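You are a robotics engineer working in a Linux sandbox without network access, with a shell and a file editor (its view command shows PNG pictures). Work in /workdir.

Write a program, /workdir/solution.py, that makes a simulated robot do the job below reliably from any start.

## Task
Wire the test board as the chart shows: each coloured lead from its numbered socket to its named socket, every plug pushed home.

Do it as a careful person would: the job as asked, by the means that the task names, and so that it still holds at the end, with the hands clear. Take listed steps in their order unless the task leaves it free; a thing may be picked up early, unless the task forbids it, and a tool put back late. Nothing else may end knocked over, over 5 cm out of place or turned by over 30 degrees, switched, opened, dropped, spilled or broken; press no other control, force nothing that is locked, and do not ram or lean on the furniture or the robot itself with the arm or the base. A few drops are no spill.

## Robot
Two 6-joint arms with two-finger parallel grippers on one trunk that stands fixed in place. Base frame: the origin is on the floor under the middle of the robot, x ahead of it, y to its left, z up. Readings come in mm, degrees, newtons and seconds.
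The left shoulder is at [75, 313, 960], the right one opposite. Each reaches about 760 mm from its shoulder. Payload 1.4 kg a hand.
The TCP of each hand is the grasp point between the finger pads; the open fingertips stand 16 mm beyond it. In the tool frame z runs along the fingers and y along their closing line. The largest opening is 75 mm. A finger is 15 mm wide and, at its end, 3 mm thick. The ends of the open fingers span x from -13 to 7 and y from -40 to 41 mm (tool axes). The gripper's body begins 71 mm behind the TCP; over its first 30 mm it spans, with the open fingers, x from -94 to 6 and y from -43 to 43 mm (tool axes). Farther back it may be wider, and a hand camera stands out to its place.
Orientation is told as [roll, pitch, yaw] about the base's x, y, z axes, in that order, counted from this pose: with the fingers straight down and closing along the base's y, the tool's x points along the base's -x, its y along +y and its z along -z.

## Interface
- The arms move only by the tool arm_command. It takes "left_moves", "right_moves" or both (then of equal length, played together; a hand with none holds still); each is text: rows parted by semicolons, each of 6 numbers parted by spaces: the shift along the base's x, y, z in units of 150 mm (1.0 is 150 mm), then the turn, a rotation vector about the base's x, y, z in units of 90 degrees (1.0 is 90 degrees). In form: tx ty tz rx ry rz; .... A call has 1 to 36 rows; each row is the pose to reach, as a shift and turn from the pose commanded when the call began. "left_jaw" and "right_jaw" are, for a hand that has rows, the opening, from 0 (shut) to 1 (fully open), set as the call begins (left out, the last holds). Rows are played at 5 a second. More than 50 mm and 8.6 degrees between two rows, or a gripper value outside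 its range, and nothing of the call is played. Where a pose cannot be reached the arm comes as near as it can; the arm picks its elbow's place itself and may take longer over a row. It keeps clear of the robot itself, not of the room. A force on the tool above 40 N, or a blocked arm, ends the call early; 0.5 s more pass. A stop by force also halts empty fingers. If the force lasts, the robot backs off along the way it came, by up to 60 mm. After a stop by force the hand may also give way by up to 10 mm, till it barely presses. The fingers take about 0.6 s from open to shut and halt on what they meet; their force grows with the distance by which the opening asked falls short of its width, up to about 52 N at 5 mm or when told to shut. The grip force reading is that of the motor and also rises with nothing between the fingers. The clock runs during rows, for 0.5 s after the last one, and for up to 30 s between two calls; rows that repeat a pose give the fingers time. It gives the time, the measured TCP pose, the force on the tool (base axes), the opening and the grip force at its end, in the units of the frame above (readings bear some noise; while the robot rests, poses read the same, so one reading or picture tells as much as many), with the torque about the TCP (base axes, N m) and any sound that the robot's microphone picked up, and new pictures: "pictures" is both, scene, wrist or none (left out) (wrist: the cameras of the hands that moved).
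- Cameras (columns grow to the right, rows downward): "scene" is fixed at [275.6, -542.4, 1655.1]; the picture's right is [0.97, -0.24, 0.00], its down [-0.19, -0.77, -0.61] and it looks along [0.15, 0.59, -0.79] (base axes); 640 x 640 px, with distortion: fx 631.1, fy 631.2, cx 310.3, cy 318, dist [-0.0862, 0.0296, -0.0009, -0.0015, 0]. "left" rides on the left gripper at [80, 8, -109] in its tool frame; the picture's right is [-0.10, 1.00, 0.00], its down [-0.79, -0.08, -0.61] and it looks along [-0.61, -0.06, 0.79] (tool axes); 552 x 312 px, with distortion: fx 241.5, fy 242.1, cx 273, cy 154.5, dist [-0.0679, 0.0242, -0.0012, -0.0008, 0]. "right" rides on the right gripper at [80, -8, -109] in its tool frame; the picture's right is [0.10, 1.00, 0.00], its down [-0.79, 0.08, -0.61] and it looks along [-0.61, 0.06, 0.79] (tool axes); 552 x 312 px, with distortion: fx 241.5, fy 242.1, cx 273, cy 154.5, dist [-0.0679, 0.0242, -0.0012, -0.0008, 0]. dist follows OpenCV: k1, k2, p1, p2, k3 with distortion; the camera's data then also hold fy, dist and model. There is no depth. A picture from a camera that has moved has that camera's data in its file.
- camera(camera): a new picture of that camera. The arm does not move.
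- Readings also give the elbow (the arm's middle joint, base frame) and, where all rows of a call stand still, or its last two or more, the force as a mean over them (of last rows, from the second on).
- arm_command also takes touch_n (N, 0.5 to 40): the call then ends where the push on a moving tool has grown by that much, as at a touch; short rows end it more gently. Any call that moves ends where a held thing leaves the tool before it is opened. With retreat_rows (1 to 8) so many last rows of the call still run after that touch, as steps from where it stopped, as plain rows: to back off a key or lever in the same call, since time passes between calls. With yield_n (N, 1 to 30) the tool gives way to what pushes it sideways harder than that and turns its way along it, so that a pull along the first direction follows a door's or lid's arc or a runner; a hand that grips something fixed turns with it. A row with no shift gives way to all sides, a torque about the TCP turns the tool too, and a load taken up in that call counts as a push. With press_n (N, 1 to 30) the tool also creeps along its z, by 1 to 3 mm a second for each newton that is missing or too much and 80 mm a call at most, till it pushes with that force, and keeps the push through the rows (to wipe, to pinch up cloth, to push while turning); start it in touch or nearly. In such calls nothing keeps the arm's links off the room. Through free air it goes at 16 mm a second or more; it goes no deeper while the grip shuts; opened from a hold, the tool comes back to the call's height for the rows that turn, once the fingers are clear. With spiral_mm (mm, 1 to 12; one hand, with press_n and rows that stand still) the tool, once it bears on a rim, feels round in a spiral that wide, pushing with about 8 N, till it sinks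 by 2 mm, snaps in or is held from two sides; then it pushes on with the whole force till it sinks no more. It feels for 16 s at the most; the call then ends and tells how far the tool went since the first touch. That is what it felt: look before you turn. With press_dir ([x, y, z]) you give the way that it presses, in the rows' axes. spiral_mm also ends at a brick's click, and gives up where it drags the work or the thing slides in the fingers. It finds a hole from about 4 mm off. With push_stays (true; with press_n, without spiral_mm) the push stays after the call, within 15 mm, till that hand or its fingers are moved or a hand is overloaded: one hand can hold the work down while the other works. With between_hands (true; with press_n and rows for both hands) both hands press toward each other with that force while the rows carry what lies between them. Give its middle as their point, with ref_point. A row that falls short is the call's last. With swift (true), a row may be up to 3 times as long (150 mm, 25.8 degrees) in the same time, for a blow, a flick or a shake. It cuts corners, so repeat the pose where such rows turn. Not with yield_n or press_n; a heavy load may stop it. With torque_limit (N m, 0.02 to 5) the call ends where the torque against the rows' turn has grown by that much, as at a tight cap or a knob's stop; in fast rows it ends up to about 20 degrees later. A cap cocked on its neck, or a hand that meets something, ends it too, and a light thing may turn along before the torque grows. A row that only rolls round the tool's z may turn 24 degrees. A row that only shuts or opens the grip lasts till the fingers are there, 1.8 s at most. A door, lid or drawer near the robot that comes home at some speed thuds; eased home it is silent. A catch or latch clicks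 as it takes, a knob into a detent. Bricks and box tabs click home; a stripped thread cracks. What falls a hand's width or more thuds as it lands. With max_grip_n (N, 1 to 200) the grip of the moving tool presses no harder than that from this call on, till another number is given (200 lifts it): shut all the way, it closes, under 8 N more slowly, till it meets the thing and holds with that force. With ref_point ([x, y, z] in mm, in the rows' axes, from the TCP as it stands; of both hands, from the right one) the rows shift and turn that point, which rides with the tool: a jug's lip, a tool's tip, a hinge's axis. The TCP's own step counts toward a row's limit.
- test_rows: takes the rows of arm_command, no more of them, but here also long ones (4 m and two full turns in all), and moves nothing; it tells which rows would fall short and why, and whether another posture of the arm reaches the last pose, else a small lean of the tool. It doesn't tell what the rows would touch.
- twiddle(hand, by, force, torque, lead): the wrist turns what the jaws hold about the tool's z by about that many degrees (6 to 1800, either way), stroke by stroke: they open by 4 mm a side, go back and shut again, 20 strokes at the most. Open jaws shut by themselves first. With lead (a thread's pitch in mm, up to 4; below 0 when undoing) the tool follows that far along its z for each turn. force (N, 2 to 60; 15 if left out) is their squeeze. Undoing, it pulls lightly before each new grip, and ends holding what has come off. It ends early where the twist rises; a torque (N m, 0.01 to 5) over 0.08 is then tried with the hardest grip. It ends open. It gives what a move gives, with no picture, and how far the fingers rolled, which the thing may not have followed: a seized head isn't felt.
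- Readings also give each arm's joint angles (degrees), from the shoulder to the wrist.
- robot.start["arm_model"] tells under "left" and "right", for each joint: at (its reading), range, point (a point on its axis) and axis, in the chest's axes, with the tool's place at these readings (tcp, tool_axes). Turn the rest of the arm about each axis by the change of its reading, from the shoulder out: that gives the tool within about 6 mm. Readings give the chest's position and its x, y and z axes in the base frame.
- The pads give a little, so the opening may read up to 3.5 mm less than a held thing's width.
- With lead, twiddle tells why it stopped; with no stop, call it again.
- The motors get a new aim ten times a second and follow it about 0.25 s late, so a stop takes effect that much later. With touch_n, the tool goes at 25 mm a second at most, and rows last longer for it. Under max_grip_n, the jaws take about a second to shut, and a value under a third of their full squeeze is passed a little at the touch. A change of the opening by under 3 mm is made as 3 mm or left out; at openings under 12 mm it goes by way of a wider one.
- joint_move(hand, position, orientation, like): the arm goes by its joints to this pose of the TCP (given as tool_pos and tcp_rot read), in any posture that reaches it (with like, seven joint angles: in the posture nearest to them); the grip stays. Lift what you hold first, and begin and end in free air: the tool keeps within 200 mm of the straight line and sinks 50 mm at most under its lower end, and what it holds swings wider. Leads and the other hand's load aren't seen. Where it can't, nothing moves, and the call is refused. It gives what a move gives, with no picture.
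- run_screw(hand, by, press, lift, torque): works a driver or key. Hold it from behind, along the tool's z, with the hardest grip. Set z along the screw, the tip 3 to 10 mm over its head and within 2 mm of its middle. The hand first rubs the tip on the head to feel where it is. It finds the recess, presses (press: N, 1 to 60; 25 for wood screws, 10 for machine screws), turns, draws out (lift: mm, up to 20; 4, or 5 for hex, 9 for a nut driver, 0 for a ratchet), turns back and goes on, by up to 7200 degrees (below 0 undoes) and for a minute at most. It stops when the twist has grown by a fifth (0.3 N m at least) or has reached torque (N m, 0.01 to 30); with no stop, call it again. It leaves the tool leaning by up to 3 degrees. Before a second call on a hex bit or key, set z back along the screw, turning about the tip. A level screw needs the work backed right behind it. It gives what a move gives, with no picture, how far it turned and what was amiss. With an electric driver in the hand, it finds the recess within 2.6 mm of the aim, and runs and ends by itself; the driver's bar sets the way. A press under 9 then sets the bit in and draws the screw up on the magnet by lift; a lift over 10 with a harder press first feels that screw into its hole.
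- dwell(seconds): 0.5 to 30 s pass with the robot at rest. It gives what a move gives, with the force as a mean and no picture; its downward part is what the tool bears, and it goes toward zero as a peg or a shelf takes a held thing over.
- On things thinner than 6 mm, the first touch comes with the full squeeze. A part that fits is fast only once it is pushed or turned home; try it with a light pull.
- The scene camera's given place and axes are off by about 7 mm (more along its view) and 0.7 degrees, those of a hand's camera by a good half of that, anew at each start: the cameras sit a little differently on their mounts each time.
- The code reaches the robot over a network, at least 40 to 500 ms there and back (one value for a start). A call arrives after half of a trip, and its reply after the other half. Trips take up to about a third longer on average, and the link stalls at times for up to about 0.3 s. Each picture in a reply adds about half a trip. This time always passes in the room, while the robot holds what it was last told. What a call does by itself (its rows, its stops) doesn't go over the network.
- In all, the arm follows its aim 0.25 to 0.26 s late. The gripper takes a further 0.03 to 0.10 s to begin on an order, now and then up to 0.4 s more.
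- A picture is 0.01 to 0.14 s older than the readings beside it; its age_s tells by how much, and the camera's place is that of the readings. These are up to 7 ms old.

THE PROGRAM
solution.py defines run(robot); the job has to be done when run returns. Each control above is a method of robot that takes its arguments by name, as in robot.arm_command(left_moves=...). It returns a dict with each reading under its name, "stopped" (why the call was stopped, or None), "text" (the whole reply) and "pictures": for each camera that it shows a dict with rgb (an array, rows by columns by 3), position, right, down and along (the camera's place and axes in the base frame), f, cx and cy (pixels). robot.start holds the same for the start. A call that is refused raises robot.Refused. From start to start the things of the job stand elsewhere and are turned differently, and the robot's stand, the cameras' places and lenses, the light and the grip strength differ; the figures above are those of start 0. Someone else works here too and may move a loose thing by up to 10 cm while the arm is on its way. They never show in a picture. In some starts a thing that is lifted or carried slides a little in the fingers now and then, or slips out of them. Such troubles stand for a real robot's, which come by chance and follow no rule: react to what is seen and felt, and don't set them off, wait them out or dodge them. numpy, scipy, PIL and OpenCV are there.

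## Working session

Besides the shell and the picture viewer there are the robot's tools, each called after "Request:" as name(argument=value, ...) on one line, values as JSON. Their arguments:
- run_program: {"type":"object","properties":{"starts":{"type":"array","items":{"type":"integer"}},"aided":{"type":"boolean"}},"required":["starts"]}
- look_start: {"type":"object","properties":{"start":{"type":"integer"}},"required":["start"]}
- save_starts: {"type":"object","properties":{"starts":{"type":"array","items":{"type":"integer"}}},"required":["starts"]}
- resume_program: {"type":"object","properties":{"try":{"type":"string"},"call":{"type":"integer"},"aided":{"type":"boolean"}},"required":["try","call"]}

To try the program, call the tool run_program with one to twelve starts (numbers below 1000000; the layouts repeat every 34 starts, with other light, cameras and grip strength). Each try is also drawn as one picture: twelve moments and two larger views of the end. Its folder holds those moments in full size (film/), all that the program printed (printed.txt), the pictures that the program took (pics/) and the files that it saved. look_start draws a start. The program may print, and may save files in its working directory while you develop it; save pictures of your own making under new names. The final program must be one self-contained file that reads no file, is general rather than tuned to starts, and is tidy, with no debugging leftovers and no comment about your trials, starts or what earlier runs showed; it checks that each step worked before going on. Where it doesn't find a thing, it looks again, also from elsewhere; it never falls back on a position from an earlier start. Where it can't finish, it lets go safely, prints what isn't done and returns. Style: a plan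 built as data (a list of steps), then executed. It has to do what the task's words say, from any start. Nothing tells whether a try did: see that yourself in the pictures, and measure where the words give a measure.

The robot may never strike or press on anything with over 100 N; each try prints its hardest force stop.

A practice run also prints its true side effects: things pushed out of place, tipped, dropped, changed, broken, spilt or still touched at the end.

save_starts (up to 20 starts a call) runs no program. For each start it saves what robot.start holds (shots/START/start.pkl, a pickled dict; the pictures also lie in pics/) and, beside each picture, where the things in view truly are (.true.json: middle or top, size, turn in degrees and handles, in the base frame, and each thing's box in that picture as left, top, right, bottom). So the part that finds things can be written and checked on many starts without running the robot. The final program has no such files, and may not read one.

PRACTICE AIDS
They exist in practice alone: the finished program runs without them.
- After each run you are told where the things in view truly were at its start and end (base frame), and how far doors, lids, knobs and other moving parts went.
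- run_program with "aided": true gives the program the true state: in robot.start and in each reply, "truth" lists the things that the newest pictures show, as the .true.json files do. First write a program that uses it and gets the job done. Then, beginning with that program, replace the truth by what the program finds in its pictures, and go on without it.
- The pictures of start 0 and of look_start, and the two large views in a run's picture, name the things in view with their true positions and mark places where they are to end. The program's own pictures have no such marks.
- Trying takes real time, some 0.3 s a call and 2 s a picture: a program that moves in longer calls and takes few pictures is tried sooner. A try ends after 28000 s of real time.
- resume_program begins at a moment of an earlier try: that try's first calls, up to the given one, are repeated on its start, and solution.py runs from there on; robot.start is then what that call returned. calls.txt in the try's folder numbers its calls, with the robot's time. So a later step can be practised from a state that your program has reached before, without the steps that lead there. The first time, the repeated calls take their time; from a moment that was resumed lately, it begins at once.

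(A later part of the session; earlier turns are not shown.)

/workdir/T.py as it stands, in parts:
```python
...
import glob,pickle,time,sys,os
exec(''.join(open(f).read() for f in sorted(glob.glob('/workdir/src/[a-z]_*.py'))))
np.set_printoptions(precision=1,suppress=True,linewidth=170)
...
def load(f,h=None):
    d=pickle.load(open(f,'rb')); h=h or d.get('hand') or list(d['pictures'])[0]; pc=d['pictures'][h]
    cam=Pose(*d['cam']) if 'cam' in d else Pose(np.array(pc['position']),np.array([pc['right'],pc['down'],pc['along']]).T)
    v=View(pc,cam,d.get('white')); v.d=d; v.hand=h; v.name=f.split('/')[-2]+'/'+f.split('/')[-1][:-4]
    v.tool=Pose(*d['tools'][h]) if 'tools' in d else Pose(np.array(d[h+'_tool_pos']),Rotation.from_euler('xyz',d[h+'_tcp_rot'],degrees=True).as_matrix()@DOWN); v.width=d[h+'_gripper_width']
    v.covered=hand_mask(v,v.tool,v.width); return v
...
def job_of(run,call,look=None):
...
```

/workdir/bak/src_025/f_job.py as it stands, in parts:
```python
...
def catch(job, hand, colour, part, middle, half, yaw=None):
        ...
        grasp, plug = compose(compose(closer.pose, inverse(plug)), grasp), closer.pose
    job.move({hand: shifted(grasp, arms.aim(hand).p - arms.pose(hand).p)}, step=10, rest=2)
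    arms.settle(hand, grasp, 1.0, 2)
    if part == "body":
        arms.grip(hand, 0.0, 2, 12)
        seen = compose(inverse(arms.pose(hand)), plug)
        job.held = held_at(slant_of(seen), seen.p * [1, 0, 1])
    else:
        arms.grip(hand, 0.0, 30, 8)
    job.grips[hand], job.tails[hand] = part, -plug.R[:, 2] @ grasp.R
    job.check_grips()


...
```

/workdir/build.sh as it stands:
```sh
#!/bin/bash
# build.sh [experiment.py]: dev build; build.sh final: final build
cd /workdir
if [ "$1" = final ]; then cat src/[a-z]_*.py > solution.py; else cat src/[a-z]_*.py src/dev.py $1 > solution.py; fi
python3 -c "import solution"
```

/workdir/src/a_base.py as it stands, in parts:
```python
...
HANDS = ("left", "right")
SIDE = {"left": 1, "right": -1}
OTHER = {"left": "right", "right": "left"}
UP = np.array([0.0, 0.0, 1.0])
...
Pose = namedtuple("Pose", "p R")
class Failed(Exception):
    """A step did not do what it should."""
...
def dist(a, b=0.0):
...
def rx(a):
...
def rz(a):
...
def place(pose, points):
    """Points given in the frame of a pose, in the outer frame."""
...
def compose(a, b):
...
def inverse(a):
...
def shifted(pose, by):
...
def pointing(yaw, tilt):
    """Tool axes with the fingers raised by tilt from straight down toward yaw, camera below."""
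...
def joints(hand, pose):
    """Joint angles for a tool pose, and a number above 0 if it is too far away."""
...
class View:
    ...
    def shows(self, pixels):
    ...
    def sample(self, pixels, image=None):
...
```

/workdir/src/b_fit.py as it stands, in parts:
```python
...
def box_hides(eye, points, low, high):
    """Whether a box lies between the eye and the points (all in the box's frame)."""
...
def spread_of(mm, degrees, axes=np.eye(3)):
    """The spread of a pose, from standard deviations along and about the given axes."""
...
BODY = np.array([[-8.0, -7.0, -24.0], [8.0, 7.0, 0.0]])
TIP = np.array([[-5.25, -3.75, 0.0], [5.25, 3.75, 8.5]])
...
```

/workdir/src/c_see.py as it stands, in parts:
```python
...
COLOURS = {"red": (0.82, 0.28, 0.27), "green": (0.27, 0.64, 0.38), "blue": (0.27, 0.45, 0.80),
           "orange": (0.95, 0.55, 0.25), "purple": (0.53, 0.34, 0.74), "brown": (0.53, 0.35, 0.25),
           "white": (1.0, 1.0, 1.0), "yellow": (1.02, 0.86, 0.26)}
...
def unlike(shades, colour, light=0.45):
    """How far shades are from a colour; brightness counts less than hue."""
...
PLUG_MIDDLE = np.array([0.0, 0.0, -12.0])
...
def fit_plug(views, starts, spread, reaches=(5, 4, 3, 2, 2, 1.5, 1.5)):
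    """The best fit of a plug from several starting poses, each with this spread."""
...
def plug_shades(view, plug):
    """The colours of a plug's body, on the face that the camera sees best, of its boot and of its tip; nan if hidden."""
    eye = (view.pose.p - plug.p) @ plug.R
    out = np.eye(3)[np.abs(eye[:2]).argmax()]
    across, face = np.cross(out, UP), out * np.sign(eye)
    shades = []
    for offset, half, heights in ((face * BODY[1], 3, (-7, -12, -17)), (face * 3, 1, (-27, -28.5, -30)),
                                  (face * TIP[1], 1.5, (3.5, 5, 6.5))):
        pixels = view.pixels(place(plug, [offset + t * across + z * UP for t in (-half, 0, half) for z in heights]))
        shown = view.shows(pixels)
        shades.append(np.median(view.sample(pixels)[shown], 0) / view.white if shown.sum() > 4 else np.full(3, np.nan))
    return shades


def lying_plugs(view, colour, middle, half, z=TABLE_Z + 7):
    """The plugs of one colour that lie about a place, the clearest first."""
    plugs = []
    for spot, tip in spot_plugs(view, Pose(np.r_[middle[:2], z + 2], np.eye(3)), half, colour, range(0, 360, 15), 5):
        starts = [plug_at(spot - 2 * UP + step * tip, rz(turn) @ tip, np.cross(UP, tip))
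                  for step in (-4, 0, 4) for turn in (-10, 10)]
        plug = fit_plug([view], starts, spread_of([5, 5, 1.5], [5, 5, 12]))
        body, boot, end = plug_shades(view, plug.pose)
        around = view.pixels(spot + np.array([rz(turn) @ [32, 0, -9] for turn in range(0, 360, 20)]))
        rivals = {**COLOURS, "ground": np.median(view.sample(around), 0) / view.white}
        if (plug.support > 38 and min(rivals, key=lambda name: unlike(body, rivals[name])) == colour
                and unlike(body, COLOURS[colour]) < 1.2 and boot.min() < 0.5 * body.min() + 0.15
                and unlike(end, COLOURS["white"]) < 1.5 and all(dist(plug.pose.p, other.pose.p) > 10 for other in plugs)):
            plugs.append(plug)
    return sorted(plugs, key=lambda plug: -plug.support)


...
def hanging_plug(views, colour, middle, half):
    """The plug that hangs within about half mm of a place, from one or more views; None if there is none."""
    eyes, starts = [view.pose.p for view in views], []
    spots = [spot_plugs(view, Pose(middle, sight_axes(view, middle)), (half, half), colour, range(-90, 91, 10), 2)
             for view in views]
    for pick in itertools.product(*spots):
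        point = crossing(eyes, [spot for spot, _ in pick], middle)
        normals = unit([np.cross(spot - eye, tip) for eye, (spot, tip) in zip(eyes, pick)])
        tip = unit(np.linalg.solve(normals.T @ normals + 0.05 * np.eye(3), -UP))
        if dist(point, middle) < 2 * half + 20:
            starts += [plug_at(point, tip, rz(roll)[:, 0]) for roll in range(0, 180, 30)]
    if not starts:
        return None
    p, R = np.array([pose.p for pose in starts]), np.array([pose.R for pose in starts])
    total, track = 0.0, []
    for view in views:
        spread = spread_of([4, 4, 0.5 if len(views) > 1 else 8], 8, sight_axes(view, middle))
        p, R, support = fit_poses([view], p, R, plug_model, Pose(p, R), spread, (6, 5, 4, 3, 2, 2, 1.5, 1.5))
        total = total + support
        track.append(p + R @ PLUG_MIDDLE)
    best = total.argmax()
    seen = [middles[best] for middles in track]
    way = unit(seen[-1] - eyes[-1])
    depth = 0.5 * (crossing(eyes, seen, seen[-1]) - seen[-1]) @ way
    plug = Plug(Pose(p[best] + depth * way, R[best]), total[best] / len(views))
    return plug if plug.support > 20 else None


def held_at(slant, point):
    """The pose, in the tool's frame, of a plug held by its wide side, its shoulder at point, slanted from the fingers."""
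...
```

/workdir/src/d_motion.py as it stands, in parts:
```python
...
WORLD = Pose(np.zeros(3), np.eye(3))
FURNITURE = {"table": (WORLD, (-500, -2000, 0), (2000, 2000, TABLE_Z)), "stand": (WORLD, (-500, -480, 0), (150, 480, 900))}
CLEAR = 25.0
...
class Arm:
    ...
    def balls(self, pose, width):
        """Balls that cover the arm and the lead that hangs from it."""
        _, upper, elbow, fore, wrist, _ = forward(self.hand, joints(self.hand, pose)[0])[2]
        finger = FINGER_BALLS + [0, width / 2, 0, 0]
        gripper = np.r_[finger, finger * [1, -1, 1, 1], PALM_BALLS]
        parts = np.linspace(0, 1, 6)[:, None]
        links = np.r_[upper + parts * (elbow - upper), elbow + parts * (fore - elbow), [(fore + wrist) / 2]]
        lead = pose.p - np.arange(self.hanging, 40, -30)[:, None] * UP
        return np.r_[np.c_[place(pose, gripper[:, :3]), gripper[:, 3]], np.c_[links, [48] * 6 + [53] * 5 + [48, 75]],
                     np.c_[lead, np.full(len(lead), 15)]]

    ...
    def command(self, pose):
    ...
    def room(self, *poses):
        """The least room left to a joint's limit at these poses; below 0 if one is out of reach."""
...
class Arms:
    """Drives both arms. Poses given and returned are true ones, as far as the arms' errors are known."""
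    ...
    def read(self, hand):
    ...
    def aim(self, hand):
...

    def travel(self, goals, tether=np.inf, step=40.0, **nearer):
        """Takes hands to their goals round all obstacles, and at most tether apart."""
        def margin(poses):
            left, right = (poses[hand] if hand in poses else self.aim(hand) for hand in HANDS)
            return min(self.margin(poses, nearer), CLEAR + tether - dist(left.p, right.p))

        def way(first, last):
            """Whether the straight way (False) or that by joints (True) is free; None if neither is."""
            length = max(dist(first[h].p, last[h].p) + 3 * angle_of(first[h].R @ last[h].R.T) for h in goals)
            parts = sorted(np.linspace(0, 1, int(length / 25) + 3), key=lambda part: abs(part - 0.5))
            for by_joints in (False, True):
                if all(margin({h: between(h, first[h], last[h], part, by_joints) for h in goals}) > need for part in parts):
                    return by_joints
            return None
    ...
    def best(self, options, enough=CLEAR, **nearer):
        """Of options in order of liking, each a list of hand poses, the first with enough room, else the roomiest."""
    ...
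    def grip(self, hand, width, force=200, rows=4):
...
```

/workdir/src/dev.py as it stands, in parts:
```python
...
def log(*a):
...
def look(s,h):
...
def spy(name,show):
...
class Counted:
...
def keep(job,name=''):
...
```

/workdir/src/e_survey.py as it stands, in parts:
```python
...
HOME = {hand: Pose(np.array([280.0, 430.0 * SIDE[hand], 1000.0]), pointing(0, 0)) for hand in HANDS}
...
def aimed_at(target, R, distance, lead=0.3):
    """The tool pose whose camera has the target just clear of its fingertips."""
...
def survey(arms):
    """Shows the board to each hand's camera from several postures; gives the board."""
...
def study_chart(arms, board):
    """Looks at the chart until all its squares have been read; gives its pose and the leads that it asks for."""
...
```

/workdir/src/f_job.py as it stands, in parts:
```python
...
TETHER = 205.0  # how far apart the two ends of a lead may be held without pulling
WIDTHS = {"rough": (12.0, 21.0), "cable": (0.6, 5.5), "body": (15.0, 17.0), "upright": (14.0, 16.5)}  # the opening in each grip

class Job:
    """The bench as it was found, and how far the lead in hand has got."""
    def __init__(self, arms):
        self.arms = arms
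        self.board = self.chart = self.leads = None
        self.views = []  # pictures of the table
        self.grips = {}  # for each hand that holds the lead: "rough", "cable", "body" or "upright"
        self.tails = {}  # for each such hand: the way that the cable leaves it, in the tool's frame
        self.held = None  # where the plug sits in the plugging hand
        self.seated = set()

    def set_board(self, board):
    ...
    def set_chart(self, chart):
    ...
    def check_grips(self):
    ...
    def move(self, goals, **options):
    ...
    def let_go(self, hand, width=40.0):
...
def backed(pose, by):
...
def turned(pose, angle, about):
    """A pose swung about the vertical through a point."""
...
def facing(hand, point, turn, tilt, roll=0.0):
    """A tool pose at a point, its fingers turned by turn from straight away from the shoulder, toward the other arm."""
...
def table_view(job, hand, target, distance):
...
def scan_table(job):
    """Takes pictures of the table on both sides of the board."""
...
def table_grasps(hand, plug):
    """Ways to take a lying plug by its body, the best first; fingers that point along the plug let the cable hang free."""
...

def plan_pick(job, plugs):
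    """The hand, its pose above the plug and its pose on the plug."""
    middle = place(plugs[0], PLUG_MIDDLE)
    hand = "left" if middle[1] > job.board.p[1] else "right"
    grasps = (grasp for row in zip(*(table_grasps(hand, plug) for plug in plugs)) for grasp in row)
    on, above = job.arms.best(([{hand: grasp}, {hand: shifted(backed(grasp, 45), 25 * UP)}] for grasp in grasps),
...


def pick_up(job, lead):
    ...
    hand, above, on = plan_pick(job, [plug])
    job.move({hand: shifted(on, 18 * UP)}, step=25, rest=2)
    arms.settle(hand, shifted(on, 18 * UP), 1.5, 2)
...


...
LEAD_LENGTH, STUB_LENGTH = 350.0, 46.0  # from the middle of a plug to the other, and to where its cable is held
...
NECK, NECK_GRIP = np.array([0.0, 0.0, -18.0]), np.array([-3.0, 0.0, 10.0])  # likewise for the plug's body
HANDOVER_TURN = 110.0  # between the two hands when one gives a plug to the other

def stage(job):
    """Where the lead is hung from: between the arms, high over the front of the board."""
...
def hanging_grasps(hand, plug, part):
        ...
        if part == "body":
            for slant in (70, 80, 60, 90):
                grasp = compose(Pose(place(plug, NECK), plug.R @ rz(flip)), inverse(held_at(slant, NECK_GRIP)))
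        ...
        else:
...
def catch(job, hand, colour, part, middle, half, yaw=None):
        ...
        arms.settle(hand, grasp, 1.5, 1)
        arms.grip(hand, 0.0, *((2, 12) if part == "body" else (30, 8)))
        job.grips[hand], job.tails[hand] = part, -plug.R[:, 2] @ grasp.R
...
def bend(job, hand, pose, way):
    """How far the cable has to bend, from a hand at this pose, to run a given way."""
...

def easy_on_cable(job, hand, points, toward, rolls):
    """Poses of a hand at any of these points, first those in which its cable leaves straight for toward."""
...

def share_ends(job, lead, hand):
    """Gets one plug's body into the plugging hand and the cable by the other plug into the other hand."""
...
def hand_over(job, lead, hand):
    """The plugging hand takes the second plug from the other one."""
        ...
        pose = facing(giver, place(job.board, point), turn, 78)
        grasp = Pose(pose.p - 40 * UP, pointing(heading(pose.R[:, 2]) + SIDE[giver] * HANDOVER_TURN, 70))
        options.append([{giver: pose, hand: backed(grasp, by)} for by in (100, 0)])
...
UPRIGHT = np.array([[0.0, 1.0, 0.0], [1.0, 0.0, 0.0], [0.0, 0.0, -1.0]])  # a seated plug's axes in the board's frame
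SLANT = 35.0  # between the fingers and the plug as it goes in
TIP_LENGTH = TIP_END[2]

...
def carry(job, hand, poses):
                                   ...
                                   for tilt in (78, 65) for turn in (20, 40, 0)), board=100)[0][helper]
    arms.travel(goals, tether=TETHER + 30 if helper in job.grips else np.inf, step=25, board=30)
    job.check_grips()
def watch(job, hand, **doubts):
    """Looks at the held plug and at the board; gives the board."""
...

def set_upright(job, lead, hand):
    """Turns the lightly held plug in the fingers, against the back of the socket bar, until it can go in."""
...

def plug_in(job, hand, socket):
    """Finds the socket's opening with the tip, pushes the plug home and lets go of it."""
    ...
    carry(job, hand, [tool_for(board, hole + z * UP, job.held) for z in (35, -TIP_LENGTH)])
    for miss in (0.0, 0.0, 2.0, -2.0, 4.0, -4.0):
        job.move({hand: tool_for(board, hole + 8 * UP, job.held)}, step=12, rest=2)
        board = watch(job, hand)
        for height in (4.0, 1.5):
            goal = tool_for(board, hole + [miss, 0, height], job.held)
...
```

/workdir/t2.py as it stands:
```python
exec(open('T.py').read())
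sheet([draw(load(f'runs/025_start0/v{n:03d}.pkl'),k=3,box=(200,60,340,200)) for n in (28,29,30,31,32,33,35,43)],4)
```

View /workdir/v/m1.png

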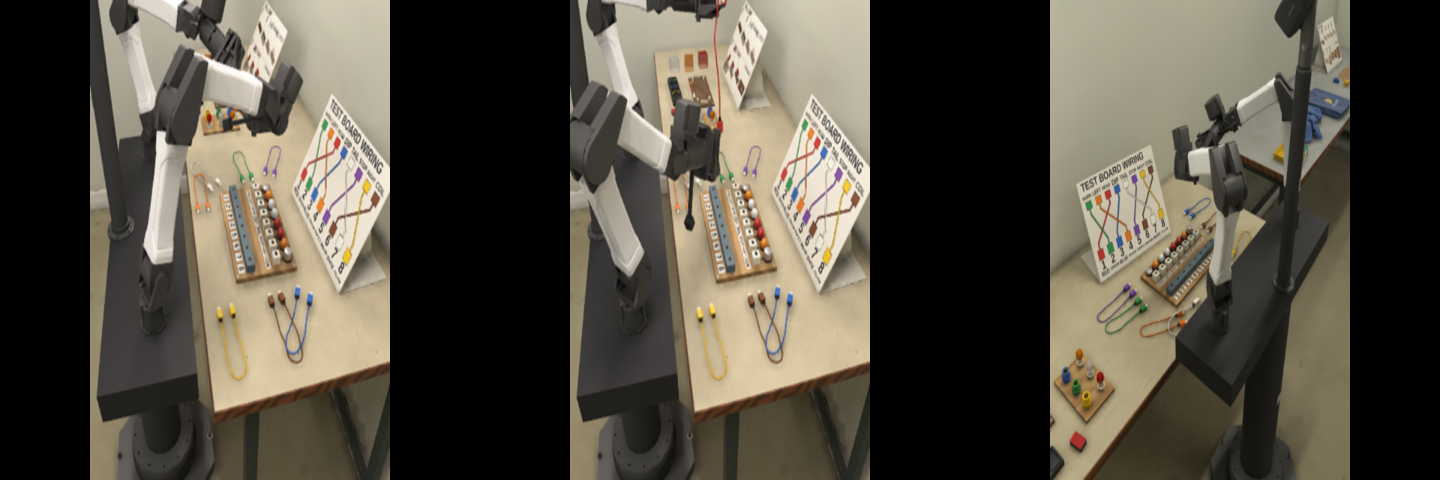

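```bash
cd /workdir; cp -r src bak/src_026_pivot; cat > ed.py <<'EOF'
def sub(f,a,b):
    f='/workdir/src/'+f+'.py'; s=open(f).read(); assert s.count(a)==1,(f,a,s.count(a)); open(f,'w').write(s.replace(a,b))
def cut(f,start,end,new):
    f='/workdir/src/'+f+'.py'; s=open(f).read(); i=s.index(start); j=s.index(end,i) if end else len(s); open(f,'w').write(s[:i]+new+s[j:])
EOF
python3 - <<'EOF'
from ed import *
sub('d_motion','''        links = np.r_[upper + parts * (elbow - upper), elbow + parts * (fore - elbow), [(fore + wrist) / 2]]''','''        links = np.r_[upper + parts[1:] * (elbow - upper), elbow + parts * (fore - elbow), [(fore + wrist) / 2]]''')
sub('d_motion','[48] * 6 + [53] * 5 + [48, 75]','[48] * 5 + [53] * 5 + [48, 75]')
sub('d_motion','(WORLD, (-500, -480, 0), (150, 480, 900))','(WORLD, (-500, -480, 840), (150, 480, 900))')
cut('c_see','    shades = []\n    for offset','def lying_plugs','''    shades = []
    for offset, half, heights in ((face * BODY[1], 3, (-7, -12, -17)), (face * 3, 1, (-27, -28.5, -30)),
                                  (face * TIP[1], 1.5, (3.5, 5, 6.5))):
        points = np.array([offset + t * across + z * UP for t in (-half, 0, half) for z in heights])
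        pixels = view.pixels(place(plug, points))
        shown = view.shows(pixels) & ~(box_hides(eye, points, BODY[0] - 1, BODY[1] + 1) & (half < 3))
        shades.append(np.median(view.sample(pixels)[shown], 0) / view.white if shown.sum() > 4 else np.full(3, np.nan))
    return shades


def looks_like(view, plug, colour, ground=None):
    """Whether what shows of a plug at this pose has the right colours."""
    body, boot, end = plug_shades(view, plug)
    rivals = COLOURS if ground is None else {**COLOURS, "ground": ground}
    return (unlike(body, COLOURS[colour]) < 1.2 and min(rivals, key=lambda name: unlike(body, rivals[name])) == colour
            and not boot.min() > 0.5 * body.min() + 0.15 and not unlike(end, COLOURS["white"]) > 1.5)


''')
cut('c_see','        body, boot, end = plug_shades(view, plug.pose)','    return sorted(plugs','''        around = view.pixels(spot + np.array([rz(turn) @ [32, 0, -9] for turn in range(0, 360, 20)]))
        if (plug.support > 38 and looks_like(view, plug.pose, colour, np.median(view.sample(around), 0) / view.white)
                and all(dist(plug.pose.p, other.pose.p) > 10 for other in plugs)):
            plugs.append(plug)
''')
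sub('c_see','return plug if plug.support > 20 else None','return plug if plug.support > 42 else None')
f='f_job'
sub(f,'''"body": (15.0, 17.0), "upright": (14.0, 16.5)}''','''"body": (14.3, 16.3)}''')
sub(f,'''"rough", "cable", "body" or "upright"''','''"rough", "cable" or "body"''')
sub(f,'''HANDOVER_TURN = 110.0''','''SLANT = 50.0  # between the fingers and the plug as it goes in
HANDOVER_TURN = 135.0''')
cut(f,'            for slant in (70, 80, 60, 90):','        else:','''            yield compose(Pose(place(plug, NECK), plug.R @ rz(flip)), inverse(held_at(SLANT, NECK_GRIP))), 0.0
''')
sub(f,'arms.grip(hand, 0.0, *((2, 12) if part == "body" else (30, 8)))','arms.grip(hand, 0.0, 30, 8)')
sub(f,'HANDOVER_TURN, 70))','HANDOVER_TURN, SLANT))')
cut(f,'def easy_on_cable(','def share_ends(','''def easy_on_cable(job, hand, point, toward, last):
    """Poses of a hand at a point, first those that are near its last one and in which its cable leaves straight for toward."""
    options, before = [], joints(hand, last)[0]
    rolls = (0,) if job.grips[hand] == "cable" else range(-180, 180, 20)
    for turn, tilt, roll in itertools.product(range(-60, 61, 20), (50, 65, 80, 95, 110), rolls):
        pose = facing(hand, point, turn, tilt, roll)
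        q, excess = joints(hand, pose)
        if not excess and job.arms.arm[hand].room(pose) > 7:
            ease = bend(job, hand, pose, toward - point) if len(rolls) > 1 else abs(tilt - 80) + abs(turn) / 2
            options.append((ease + dist(q, before) / 3, pose))
    return [pose for _, pose in sorted(options, key=lambda option: option[0])]


def swap_ends(job, rising, sinking, top):
    """Turns the lead end over end between the hands, stretched out so that it can't wind round them; gives its drop."""
    arms = job.arms
    length = LEAD_LENGTH - STUB_LENGTH * (job.grips[rising] == "cable")
    centre, poses = top - length / 2 * UP, {hand: arms.aim(hand) for hand in HANDS}
    for angle in (45, 90, 135, 180):
        arm = rx(SIDE[rising] * angle) @ -UP * (length - 90) / 2
        ends = {rising: centre + arm if angle < 180 else top, sinking: centre - arm}
        ups = easy_on_cable(job, rising, ends[rising], ends[sinking], poses[rising])
        drop = length - 70 * (bend(job, rising, ups[0], -UP) / 180) ** 1.5 if ups else length
        if angle == 180:
            ends[sinking] = top + [0, SIDE[sinking] * 25, 20 - drop]
        lows = easy_on_cable(job, sinking, ends[sinking], ends[rising], poses[sinking])
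        pairs = sorted(itertools.product(range(len(ups[:25])), range(len(lows[:25]))), key=sum)
        poses = arms.best([{rising: ups[i], sinking: lows[j]}] for i, j in pairs)[0]
        arms.travel(poses, apart=(150, length - 30), step=30)
        job.check_grips()
    return drop


def hang_lead(job, holder):
    """Lets the lead hang from one hand, and gives where its other end hangs.

    The other hand lets go of that end about where it will hang, so that it neither swings nor kinks.
    """
    arms, other, top = job.arms, OTHER[holder], stage(job)
    if other in job.grips:
        drop = swap_ends(job, holder, other, top)
        job.let_go(other, 50)
        job.move({other: backed(arms.aim(other), 45)}, step=25)
    else:
        ups = easy_on_cable(job, holder, top, top - UP, facing(holder, top, 0, 80))
        up = arms.best([{holder: turned(pose, swing, top), other: HOME[other]} for swing in (0, 30, -30)] for pose in ups)[0][holder]
        drop = LEAD_LENGTH - STUB_LENGTH * (job.grips[holder] == "cable") - 70 * (bend(job, holder, up, -UP) / 180) ** 1.5
        arms.travel({holder: up}, step=30)
    arms.arm[holder].hanging = drop
    job.check_grips()
    return top - drop * UP


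''')
sub('d_motion','''    def travel(self, goals, tether=np.inf, step=40.0, **nearer):
        """Takes hands to their goals round all obstacles, and at most tether apart."""
        def margin(poses):
            left, right = (poses[hand] if hand in poses else self.aim(hand) for hand in HANDS)
            return min(self.margin(poses, nearer), CLEAR + tether - dist(left.p, right.p))
''','''    def travel(self, goals, apart=(0.0, np.inf), step=40.0, **nearer):
        """Takes hands to their goals round all obstacles, their distance kept within apart."""
        def margin(poses):
            span = dist(*(poses[hand].p if hand in poses else self.aim(hand).p for hand in HANDS))
            return min(self.margin(poses, nearer), CLEAR + span - apart[0], CLEAR + apart[1] - span)
''')
sub(f,'tether=TETHER + 30 if helper in job.grips else np.inf','apart=(0.0, TETHER + 30 if helper in job.grips else np.inf)')
sub(f,'''SLANT = 35.0  # between the fingers and the plug as it goes in
''','')
cut(f,'def set_upright(','def plug_in(','')
sub(f,'''        board = watch(job, hand)
        for height''','''        board = watch(job, hand, across=1.5 if attempt == 0 else 0.4)
        for height''')
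sub(f,'for miss in (0.0, 0.0, 2.0, -2.0, 4.0, -4.0):','for attempt, miss in enumerate((0.0, 0.0, 2.0, -2.0, 4.0, -4.0)):')
EOF
cat > t.py <<'EOF'
exec(open('T.py').read())
job=job_of('025_start0',63); arms=job.arms; top=stage(job)
for h in HANDS: arms.readings[h+'_gripper_width']=15; arms.arm[h].hanging=0
def play(paths,opening=None,**o):
    for h,p in paths.items(): arms.sent[h]=arms.arm[h].command(p[-1])
    P={h:arms.aim(h) for h in HANDS}
    print('   ',len(p),'rows d=%.0f'%dist(P['left'].p,P['right'].p),'m=%.0f'%arms.margin(P),*[(h[0],joints(h,P[h])[0].round().astype(int).tolist(),'bend %.0f'%bend(job,h,P[h],P[OTHER[h]].p-P[h].p)) for h in HANDS]); return True
arms.play=play; job.check_grips=lambda:0
for rising,part,sl in (('right','cable',78),('left','body',50),('right','body',50)):
  for s2 in (-75,75):
    o=OTHER[rising]; job.grips={rising:part,o:'rough'}; job.tails={rising:-held_at(sl,[0,0,0]).R[:,2],o:-held_at(s2,[0,0,0]).R[:,2]}
    up=easy_on_cable(job,o,top,top-UP,facing(o,top,0,80))[0]
    arms.sent={o:arms.arm[o].command(up),rising:arms.arm[rising].command(facing(rising,top-(350-46*(part=='cable'))*UP,20,sl))}
    print(rising,part,s2,'bend at top %.0f'%bend(job,o,up,-UP)); t=time.time(); print('   drop',swap_ends(job,rising,o,top),time.time()-t)
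EOF
python3 t.py
```

```text
right cable -75 bend at top 10
    12 rows d=214 m=46 ('l', [47, -15, 118, -22, 148, 32], 'bend 6') ('r', [35, -11, 131, -20, 90, 0], 'bend 46')
    9 rows d=214 m=62 ('l', [41, -17, 142, -45, 147, 72], 'bend 11') ('r', [32, -17, 118, -1, 90, 0], 'bend 91')
    6 rows d=214 m=52 ('l', [44, 3, 152, -73, 146, 93], 'bend 37') ('r', [35, -10, 96, 15, 90, 0], 'bend 136')
    5 rows d=244 m=65 ('l', [35, 0, 142, -44, 112, 91], 'bend 66') ('r', [34, -2, 74, 32, 86, -6], 'bend 152')
    16 rows d=249 m=61 ('l', [12, 23, 89, 58, 31, 98], 'bend 12') ('r', [40, 13, 51, 37, 90, 2], 'bend 173')
    4 rows d=217 m=44 ('l', [12, 20, 91, 54, 26, 107], 'bend 3') ('r', [43, 9, 57, 34, 90, 0], 'bend 175')
   drop 235.16341989940872 0.7885987758636475
right cable 75 bend at top 32
    7 rows d=214 m=30 ('l', [53, 19, 69, 64, 169, -78], 'bend 2') ('r', [35, -11, 131, -20, 90, 0], 'bend 46')
    10 rows d=214 m=62 ('l', [45, 10, 74, 65, 132, -52], 'bend 3') ('r', [32, -17, 118, -1, 90, 0], 'bend 91')
    10 rows d=214 m=64 ('l', [34, -5, 104, 31, 94, -37], 'bend 4') ('r', [35, -10, 96, 15, 90, 0], 'bend 136')
    9 rows d=217 m=64 ('l', [26, -5, 110, 13, 65, -13], 'bend 6') ('r', [43, 9, 57, 34, 90, 0], 'bend 175')
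   drop 235.16341989940872 0.5914716720581055
left body -75 bend at top 10
    11 rows d=260 m=29 ('l', [43, 9, 97, 40, 130, -16], 'bend 5') ('r', [40, -15, 133, -50, 115, 30], 'bend 11')
    10 rows d=260 m=28 ('l', [45, 21, 72, 74, 154, -24], 'bend 9') ('r', [45, -10, 143, -52, 146, 73], 'bend 11')
    10 rows d=260 m=34 ('l', [52, 18, 73, 64, 169, -76], 'bend 25') ('r', [37, -5, 149, -44, 113, 104], 'bend 40')
    5 rows d=298 m=50 ('l', [53, 18, 68, 57, 165, -93], 'bend 43') ('r', [27, 6, 133, -20, 85, 101], 'bend 50')
    10 rows d=281 m=38 ('l', [59, 26, 49, 64, 165, -106], 'bend 49') ('r', [22, 23, 95, 45, 48, 106], 'bend 27')
    4 rows d=320 m=40 ('l', [59, 34, 31, 78, 167, -108], 'bend 50') ('r', [21, 31, 88, 47, 41, 107], 'bend 21')
   drop 338.7131814258864 0.9758358001708984
left body 75 bend at top 64
    8 rows d=260 m=53 ('l', [32, -7, 115, 22, 94, -36], 'bend 28') ('r', [55, 8, 79, 48, 143, -102], 'bend 29')
    12 rows d=260 m=38 ('l', [45, 0, 102, 35, 145, -59], 'bend 23') ('r', [44, 1, 90, 45, 116, -56], 'bend 22')
    8 rows d=260 m=44 ('l', [51, -3, 102, 13, 153, -100], 'bend 40') ('r', [38, 0, 109, 22, 94, -37], 'bend 7')
    9 rows d=320 m=40 ('l', [59, 34, 31, 78, 167, -108], 'bend 50') ('r', [33, 8, 121, -11, 65, -12], 'bend 6')
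   drop 338.7131814258864 0.9102563858032227
right body -75 bend at top 10
    11 rows d=260 m=26 ('l', [34, -22, 138, -48, 116, 30], 'bend 8') ('r', [49, 15, 90, 41, 129, -17], 'bend 10')
    9 rows d=260 m=42 ('l', [26, -25, 151, -42, 114, 78], 'bend 19') ('r', [52, 26, 65, 73, 154, -27], 'bend 13')
    7 rows d=260 m=41 ('l', [30, -12, 155, -42, 114, 104], 'bend 37') ('r', [57, 26, 60, 61, 168, -64], 'bend 34')
    20 rows d=312 m=44 ('l', [12, 26, 105, 34, 26, 107], 'bend 5') ('r', [62, 21, 56, 33, 148, -104], 'bend 72')
   drop 331.324042870732 0.9705252647399902
right body 75 bend at top 32
    9 rows d=260 m=27 ('l', [50, 2, 84, 50, 144, -100], 'bend 24') ('r', [44, 5, 102, 27, 113, -19], 'bend 22')
    9 rows d=260 m=37 ('l', [39, -6, 99, 44, 118, -74], 'bend 19') ('r', [50, 6, 93, 35, 143, -42], 'bend 33')
    10 rows d=260 m=48 ('l', [32, -7, 115, 22, 94, -36], 'bend 3') ('r', [56, 3, 97, 11, 151, -101], 'bend 45')
    9 rows d=311 m=59 ('l', [26, -1, 127, -9, 65, -13], 'bend 7') ('r', [58, 4, 91, -12, 125, -104], 'bend 77')
   drop 329.5957097693157 1.1094181537628174
```

```bash
cd /workdir; python3 - <<'EOF'
from ed import *
f='f_job'
cut(f,'def plan_pick(','    job.move({hand: shifted(on, 18 * UP)}, step=25','''def side_of(job, point):
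    return "left" if point[1] > job.board.p[1] else "right"


def plan_pick(job, plugs):
    """The hand, the plug that it is to take, and its poses above that plug and on it."""
    hand = side_of(job, plugs[0].p)
    ways = [(plug, grasp) for row in zip(*(table_grasps(hand, plug) for plug in plugs)) for plug, grasp in zip(plugs, row)]
    on, above = job.arms.best(([{hand: grasp}, {hand: shifted(backed(grasp, 45), 25 * UP)}] for _, grasp in ways),
                              enough=16, table=20, board=15)
    return hand, next(plug for plug, grasp in ways if grasp is on[hand]), above[hand], on[hand]


def find_lying(job, colour):
    """The plugs of a lead on the table, as they lie now."""
    for view in sorted(job.views, key=lambda view: dist(view.pose.p, job.board.p)):
        for plug in lying_plugs(view, colour, place(job.board, [30, 0, 0]), (330, 480))[:1]:
            near = table_view(job, side_of(job, plug.pose.p), plug.pose.p, 240)
            plugs = lying_plugs(near, colour, plug.pose.p, (150, 150))
            if plugs:
                return [plug.pose for plug in plugs[:2]]
    raise Failed(f"the {colour} lead was not found")


def pick_up(job, lead):
    arms = job.arms
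    hand, plug, above, on = plan_pick(job, find_lying(job, lead.colour))
    arms.grip(hand, 34.0, rows=1)
    arms.travel({hand: above})
    view = arms.look(hand)
    closer = fit_plug([view], [shifted(plug, [x, y, 0]) for x in (-4, 0, 4) for y in (-4, 0, 4)], spread_of([3, 3, 1.5], 3))
    if not looks_like(view, closer.pose, lead.colour):
        raise Failed(f"the {lead.colour} lead is not where it was seen")
    if closer.support > 30:
        on = shifted(on, place(closer.pose, PLUG_MIDDLE) - place(plug, PLUG_MIDDLE))
''')
EOF
cat >> src/dev.py <<'EOF'
def guarded(f):
    def run(robot):
        try: f(robot)
        except Exception as e:
            import traceback; log('FAILED',traceback.format_exc()[-700:])
    return run
spy('fit_plug',lambda r,*a:(r.support,place(r.pose,PLUG_MIDDLE)) if len(a[1])==9 else ([],))
EOF
cat > exp.py <<'EOF'
def wire(job,colour,h):
    lead=[l for l in job.leads if l.colour==colour][0]
    pick_up(job,lead); keep(job,'picked')
    share_ends(job,lead,h); keep(job,'shared')
    plug_in(job,h,lead.named); keep(job,'in')
    hand_over(job,lead,h); keep(job,'handed')
    plug_in(job,h,lead.numbered); keep(job,'in')
    job.arms.travel({h:aimed_at(place(job.board,[50,0,30]),pointing(0,35),300)},board=30); job.arms.look(h); job.arms.travel(HOME); keep(job,'done')
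@guarded
def run(robot):
    job=Job(Arms(Counted(robot))); job.set_board(survey(job.arms))
    chart,job.leads=study_chart(job.arms,job.board); job.set_chart(chart); scan_table(job); keep(job,'scanned')
    wire(job,'red' if job.board.p[0]<440 else 'green','left')
EOF
./build.sh exp.py
```

```text
(no output)
```

Request:
run_program(starts=[0,30,2,11], aided=true)

```text
start 0: the program ran to its end; ended at 228 s after 90 calls; force stops 0; side effects: tb green lead is still touched; picture: runs/027_start0/film.png
truly, at the start (base frame, mm): red lead middle [463.0, -318.0, 744.0]; red plug middle [450.0, -218.0, 749.0], turned -4.0 degrees; red plug middle [492.0, -220.0, 747.0], turned -6.0 degrees; green lead middle [576.0, 424.0, 745.0]; green plug middle [532.0, 328.0, 747.0], turned 164.0 degrees; green plug middle [572.0, 329.0, 747.0], turned 162.0 degrees; blue lead middle [646.0, -258.0, 743.0]; blue plug middle [618.0, -162.0, 747.0], turned 4.0 degrees; blue plug middle [660.0, -159.0, 747.0], turned 5.0 degrees; orange lead middle [344.0, 314.0, 743.0]; orange plug middle [349.0, 213.0, 747.0], turned -165.0 degrees; orange plug middle [389.0, 224.0, 747.0], turned -165.0 degrees; purple lead middle [598.0, 425.0, 744.0]; purple plug middle [642.0, 331.0, 747.0], turned -147.0 degrees; purple plug middle [671.0, 360.0, 747.0], turned -147.0 degrees; brown lead middle [572.0, -289.0, 743.0]
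truly, at the end (base frame, mm): red lead middle [463.0, -317.0, 744.0]; red plug middle [449.0, -217.0, 747.0], turned -4.0 degrees; red plug middle [492.0, -220.0, 747.0], turned -6.0 degrees; green lead middle [423.0, 43.0, 1204.0]; green plug middle [430.0, 34.0, 1036.0], turned -166.0 degrees; green plug middle [420.0, 35.0, 1247.0], turned 59.0 degrees; blue lead middle [646.0, -258.0, 743.0]; blue plug middle [618.0, -162.0, 747.0], turned 4.0 degrees; blue plug middle [660.0, -159.0, 747.0], turned 5.0 degrees; orange lead middle [344.0, 314.0, 743.0]; orange plug middle [349.0, 213.0, 747.0], turned -165.0 degrees; orange plug middle [389.0, 224.0, 747.0], turned -165.0 degrees; purple lead middle [435.0, -157.0, 756.0]; purple plug middle [400.0, -65.0, 747.0], turned -172.0 degrees; purple plug middle [436.0, -55.0, 761.0], turned -169.0 degrees; brown lead middle [572.0, -289.0, 743.0]

start 30: the program ran to its end; ended at 145 s after 69 calls; force stops 0; side effects: tb red lead a is still touched; picture: runs/027_start30/film.png
truly, at the start (base frame, mm): red lead middle [312.0, -86.0, 744.0]; red plug middle [248.0, -17.0, 747.0], turned -17.0 degrees; red plug middle [288.0, -30.0, 747.0], turned -17.0 degrees; green lead middle [450.0, 444.0, 743.0]; green plug middle [424.0, 346.0, 747.0], turned 178.0 degrees; green plug middle [466.0, 345.0, 747.0], turned 178.0 degrees; blue lead middle [536.0, -216.0, 745.0]; blue plug middle [520.0, -114.0, 747.0], turned 1.0 degrees; blue plug middle [554.0, -123.0, 747.0], turned 5.0 degrees; orange lead middle [267.0, 479.0, 743.0]; orange plug middle [232.0, 383.0, 747.0], turned 169.0 degrees; orange plug middle [273.0, 379.0, 747.0], turned 173.0 degrees; purple lead middle [508.0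, 492.0, 743.0]; purple plug middle [503.0, 391.0, 747.0], turned -171.0 degrees; purple plug middle [544.0, 397.0, 747.0], turned -171.0 degrees; brown lead middle [495.0, -211.0, 743.0]
truly, at the end (base frame, mm): red lead middle [385.0, 41.0, 1124.0]; red plug middle [362.0, 38.0, 1296.0], turned 6.0 degrees; red plug middle [399.0, 44.0, 964.0], turned -158.0 degrees; green lead middle [450.0, 444.0, 743.0]; green plug middle [424.0, 346.0, 747.0], turned 178.0 degrees; green plug middle [466.0, 345.0, 747.0], turned 178.0 degrees; blue lead middle [536.0, -216.0, 745.0]; blue plug middle [520.0, -114.0, 747.0], turned 1.0 degrees; blue plug middle [554.0, -123.0, 747.0], turned 5.0 degrees; orange lead middle [267.0, 479.0, 743.0]; orange plug middle [232.0, 383.0, 747.0], turned 169.0 degrees; orange plug middle [273.0, 379.0, 747.0], turned 173.0 degrees; purple lead middle [508.0, 492.0, 743.0]; purple plug middle [503.0, 391.0, 747.0], turned -171.0 degrees; purple plug middle [544.0, 397.0, 747.0], turned -171.0 degrees; brown lead middle [495.0, -211.0, 743.0]

start 2: the program ran to its end; ended at 279 s after 150 calls; force stops 0; side effects: tb red lead b is still touched; picture: runs/027_start2/film.png
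truly, at the start (base frame, mm): red lead middle [405.0, -302.0, 743.0]; red plug middle [351.0, -217.0, 747.0], turned 21.0 degrees; red plug middle [390.0, -202.0, 747.0], turned 21.0 degrees; green lead middle [472.0, 426.0, 743.0]; green plug middle [430.0, 335.0, 747.0], turned 168.0 degrees; green plug middle [471.0, 326.0, 747.0], turned 168.0 degrees; blue lead middle [596.0, -294.0, 743.0]; blue plug middle [582.0, -194.0, 747.0], turned -4.0 degrees; blue plug middle [624.0, -197.0, 747.0], turned -4.0 degrees; orange lead middle [333.0, 348.0, 743.0]; orange plug middle [260.0, 279.0, 747.0], turned 146.0 degrees; orange plug middle [295.0, 255.0, 747.0], turned 146.0 degrees; purple lead middle [541.0, 413.0, 743.0]; purple plug middle [514.0, 316.0, 747.0], turned 177.0 degrees; purple plug middle [556.0, 313.0, 747.0], turned 177.0 degrees; brown lead middle [477.0, -280.0, 743.0]
truly, at the end (base frame, mm): red lead middle [374.0, 32.0, 1117.0]; red plug middle [362.0, 32.0, 937.0], turned 174.0 degrees; red plug middle [365.0, 35.0, 1296.0], turned -4.0 degrees; green lead middle [472.0, 426.0, 743.0]; green plug middle [430.0, 335.0, 747.0], turned 168.0 degrees; green plug middle [471.0, 326.0, 747.0], turned 168.0 degrees; blue lead middle [596.0, -294.0, 743.0]; blue plug middle [582.0, -194.0, 747.0], turned -4.0 degrees; blue plug middle [624.0, -197.0, 747.0], turned -4.0 degrees; orange lead middle [333.0, 348.0, 743.0]; orange plug middle [260.0, 279.0, 747.0], turned 146.0 degrees; orange plug middle [295.0, 255.0, 747.0], turned 146.0 degrees; purple lead middle [541.0, 413.0, 743.0]; purple plug middle [514.0, 316.0, 747.0], turned 177.0 degrees; purple plug middle [556.0, 313.0, 747.0], turned 177.0 degrees; brown lead middle [477.0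, -280.0, 743.0]

start 11: the program ran to its end; ended at 106 s after 49 calls; force stops 0; side effects: none; picture: runs/027_start11/film.png
truly, at the start (base frame, mm): red lead middle [381.0, -297.0, 743.0]; red plug middle [341.0, -204.0, 747.0], turned 11.0 degrees; red plug middle [382.0, -196.0, 747.0], turned 11.0 degrees; green lead middle [449.0, 397.0, 743.0]; green plug middle [437.0, 297.0, 747.0], turned -175.0 degrees; green plug middle [479.0, 300.0, 747.0], turned -175.0 degrees; blue lead middle [483.0, -292.0, 745.0]; blue plug middle [518.0, -195.0, 747.0], turned -27.0 degrees; blue plug middle [552.0, -222.0, 747.0], turned -32.0 degrees; orange lead middle [249.0, 290.0, 744.0]; orange plug middle [227.0, 191.0, 747.0], turned 180.0 degrees; orange plug middle [269.0, 191.0, 747.0], turned 179.0 degrees; purple lead middle [611.0, 397.0, 743.0]; purple plug middle [547.0, 319.0, 747.0], turned 153.0 degrees; purple plug middle [584.0, 299.0, 747.0], turned 153.0 degrees; brown lead middle [455.0, -298.0, 744.0]
truly, at the end (base frame, mm): red lead middle [381.0, -297.0, 743.0]; red plug middle [341.0, -204.0, 747.0], turned 11.0 degrees; red plug middle [382.0, -196.0, 747.0], turned 11.0 degrees; green lead middle [449.0, 397.0, 743.0]; green plug middle [437.0, 297.0, 747.0], turned -175.0 degrees; green plug middle [479.0, 300.0, 747.0], turned -175.0 degrees; blue lead middle [483.0, -292.0, 745.0]; blue plug middle [518.0, -195.0, 747.0], turned -27.0 degrees; blue plug middle [552.0, -222.0, 747.0], turned -32.0 degrees; orange lead middle [249.0, 290.0, 744.0]; orange plug middle [227.0, 191.0, 747.0], turned 180.0 degrees; orange plug middle [269.0, 191.0, 747.0], turned 179.0 degrees; purple lead middle [611.0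, 397.0, 743.0]; purple plug middle [547.0, 319.0, 747.0], turned 153.0 degrees; purple plug middle [584.0, 299.0, 747.0], turned 153.0 degrees; brown lead middle [455.0, -298.0, 744.0]
```

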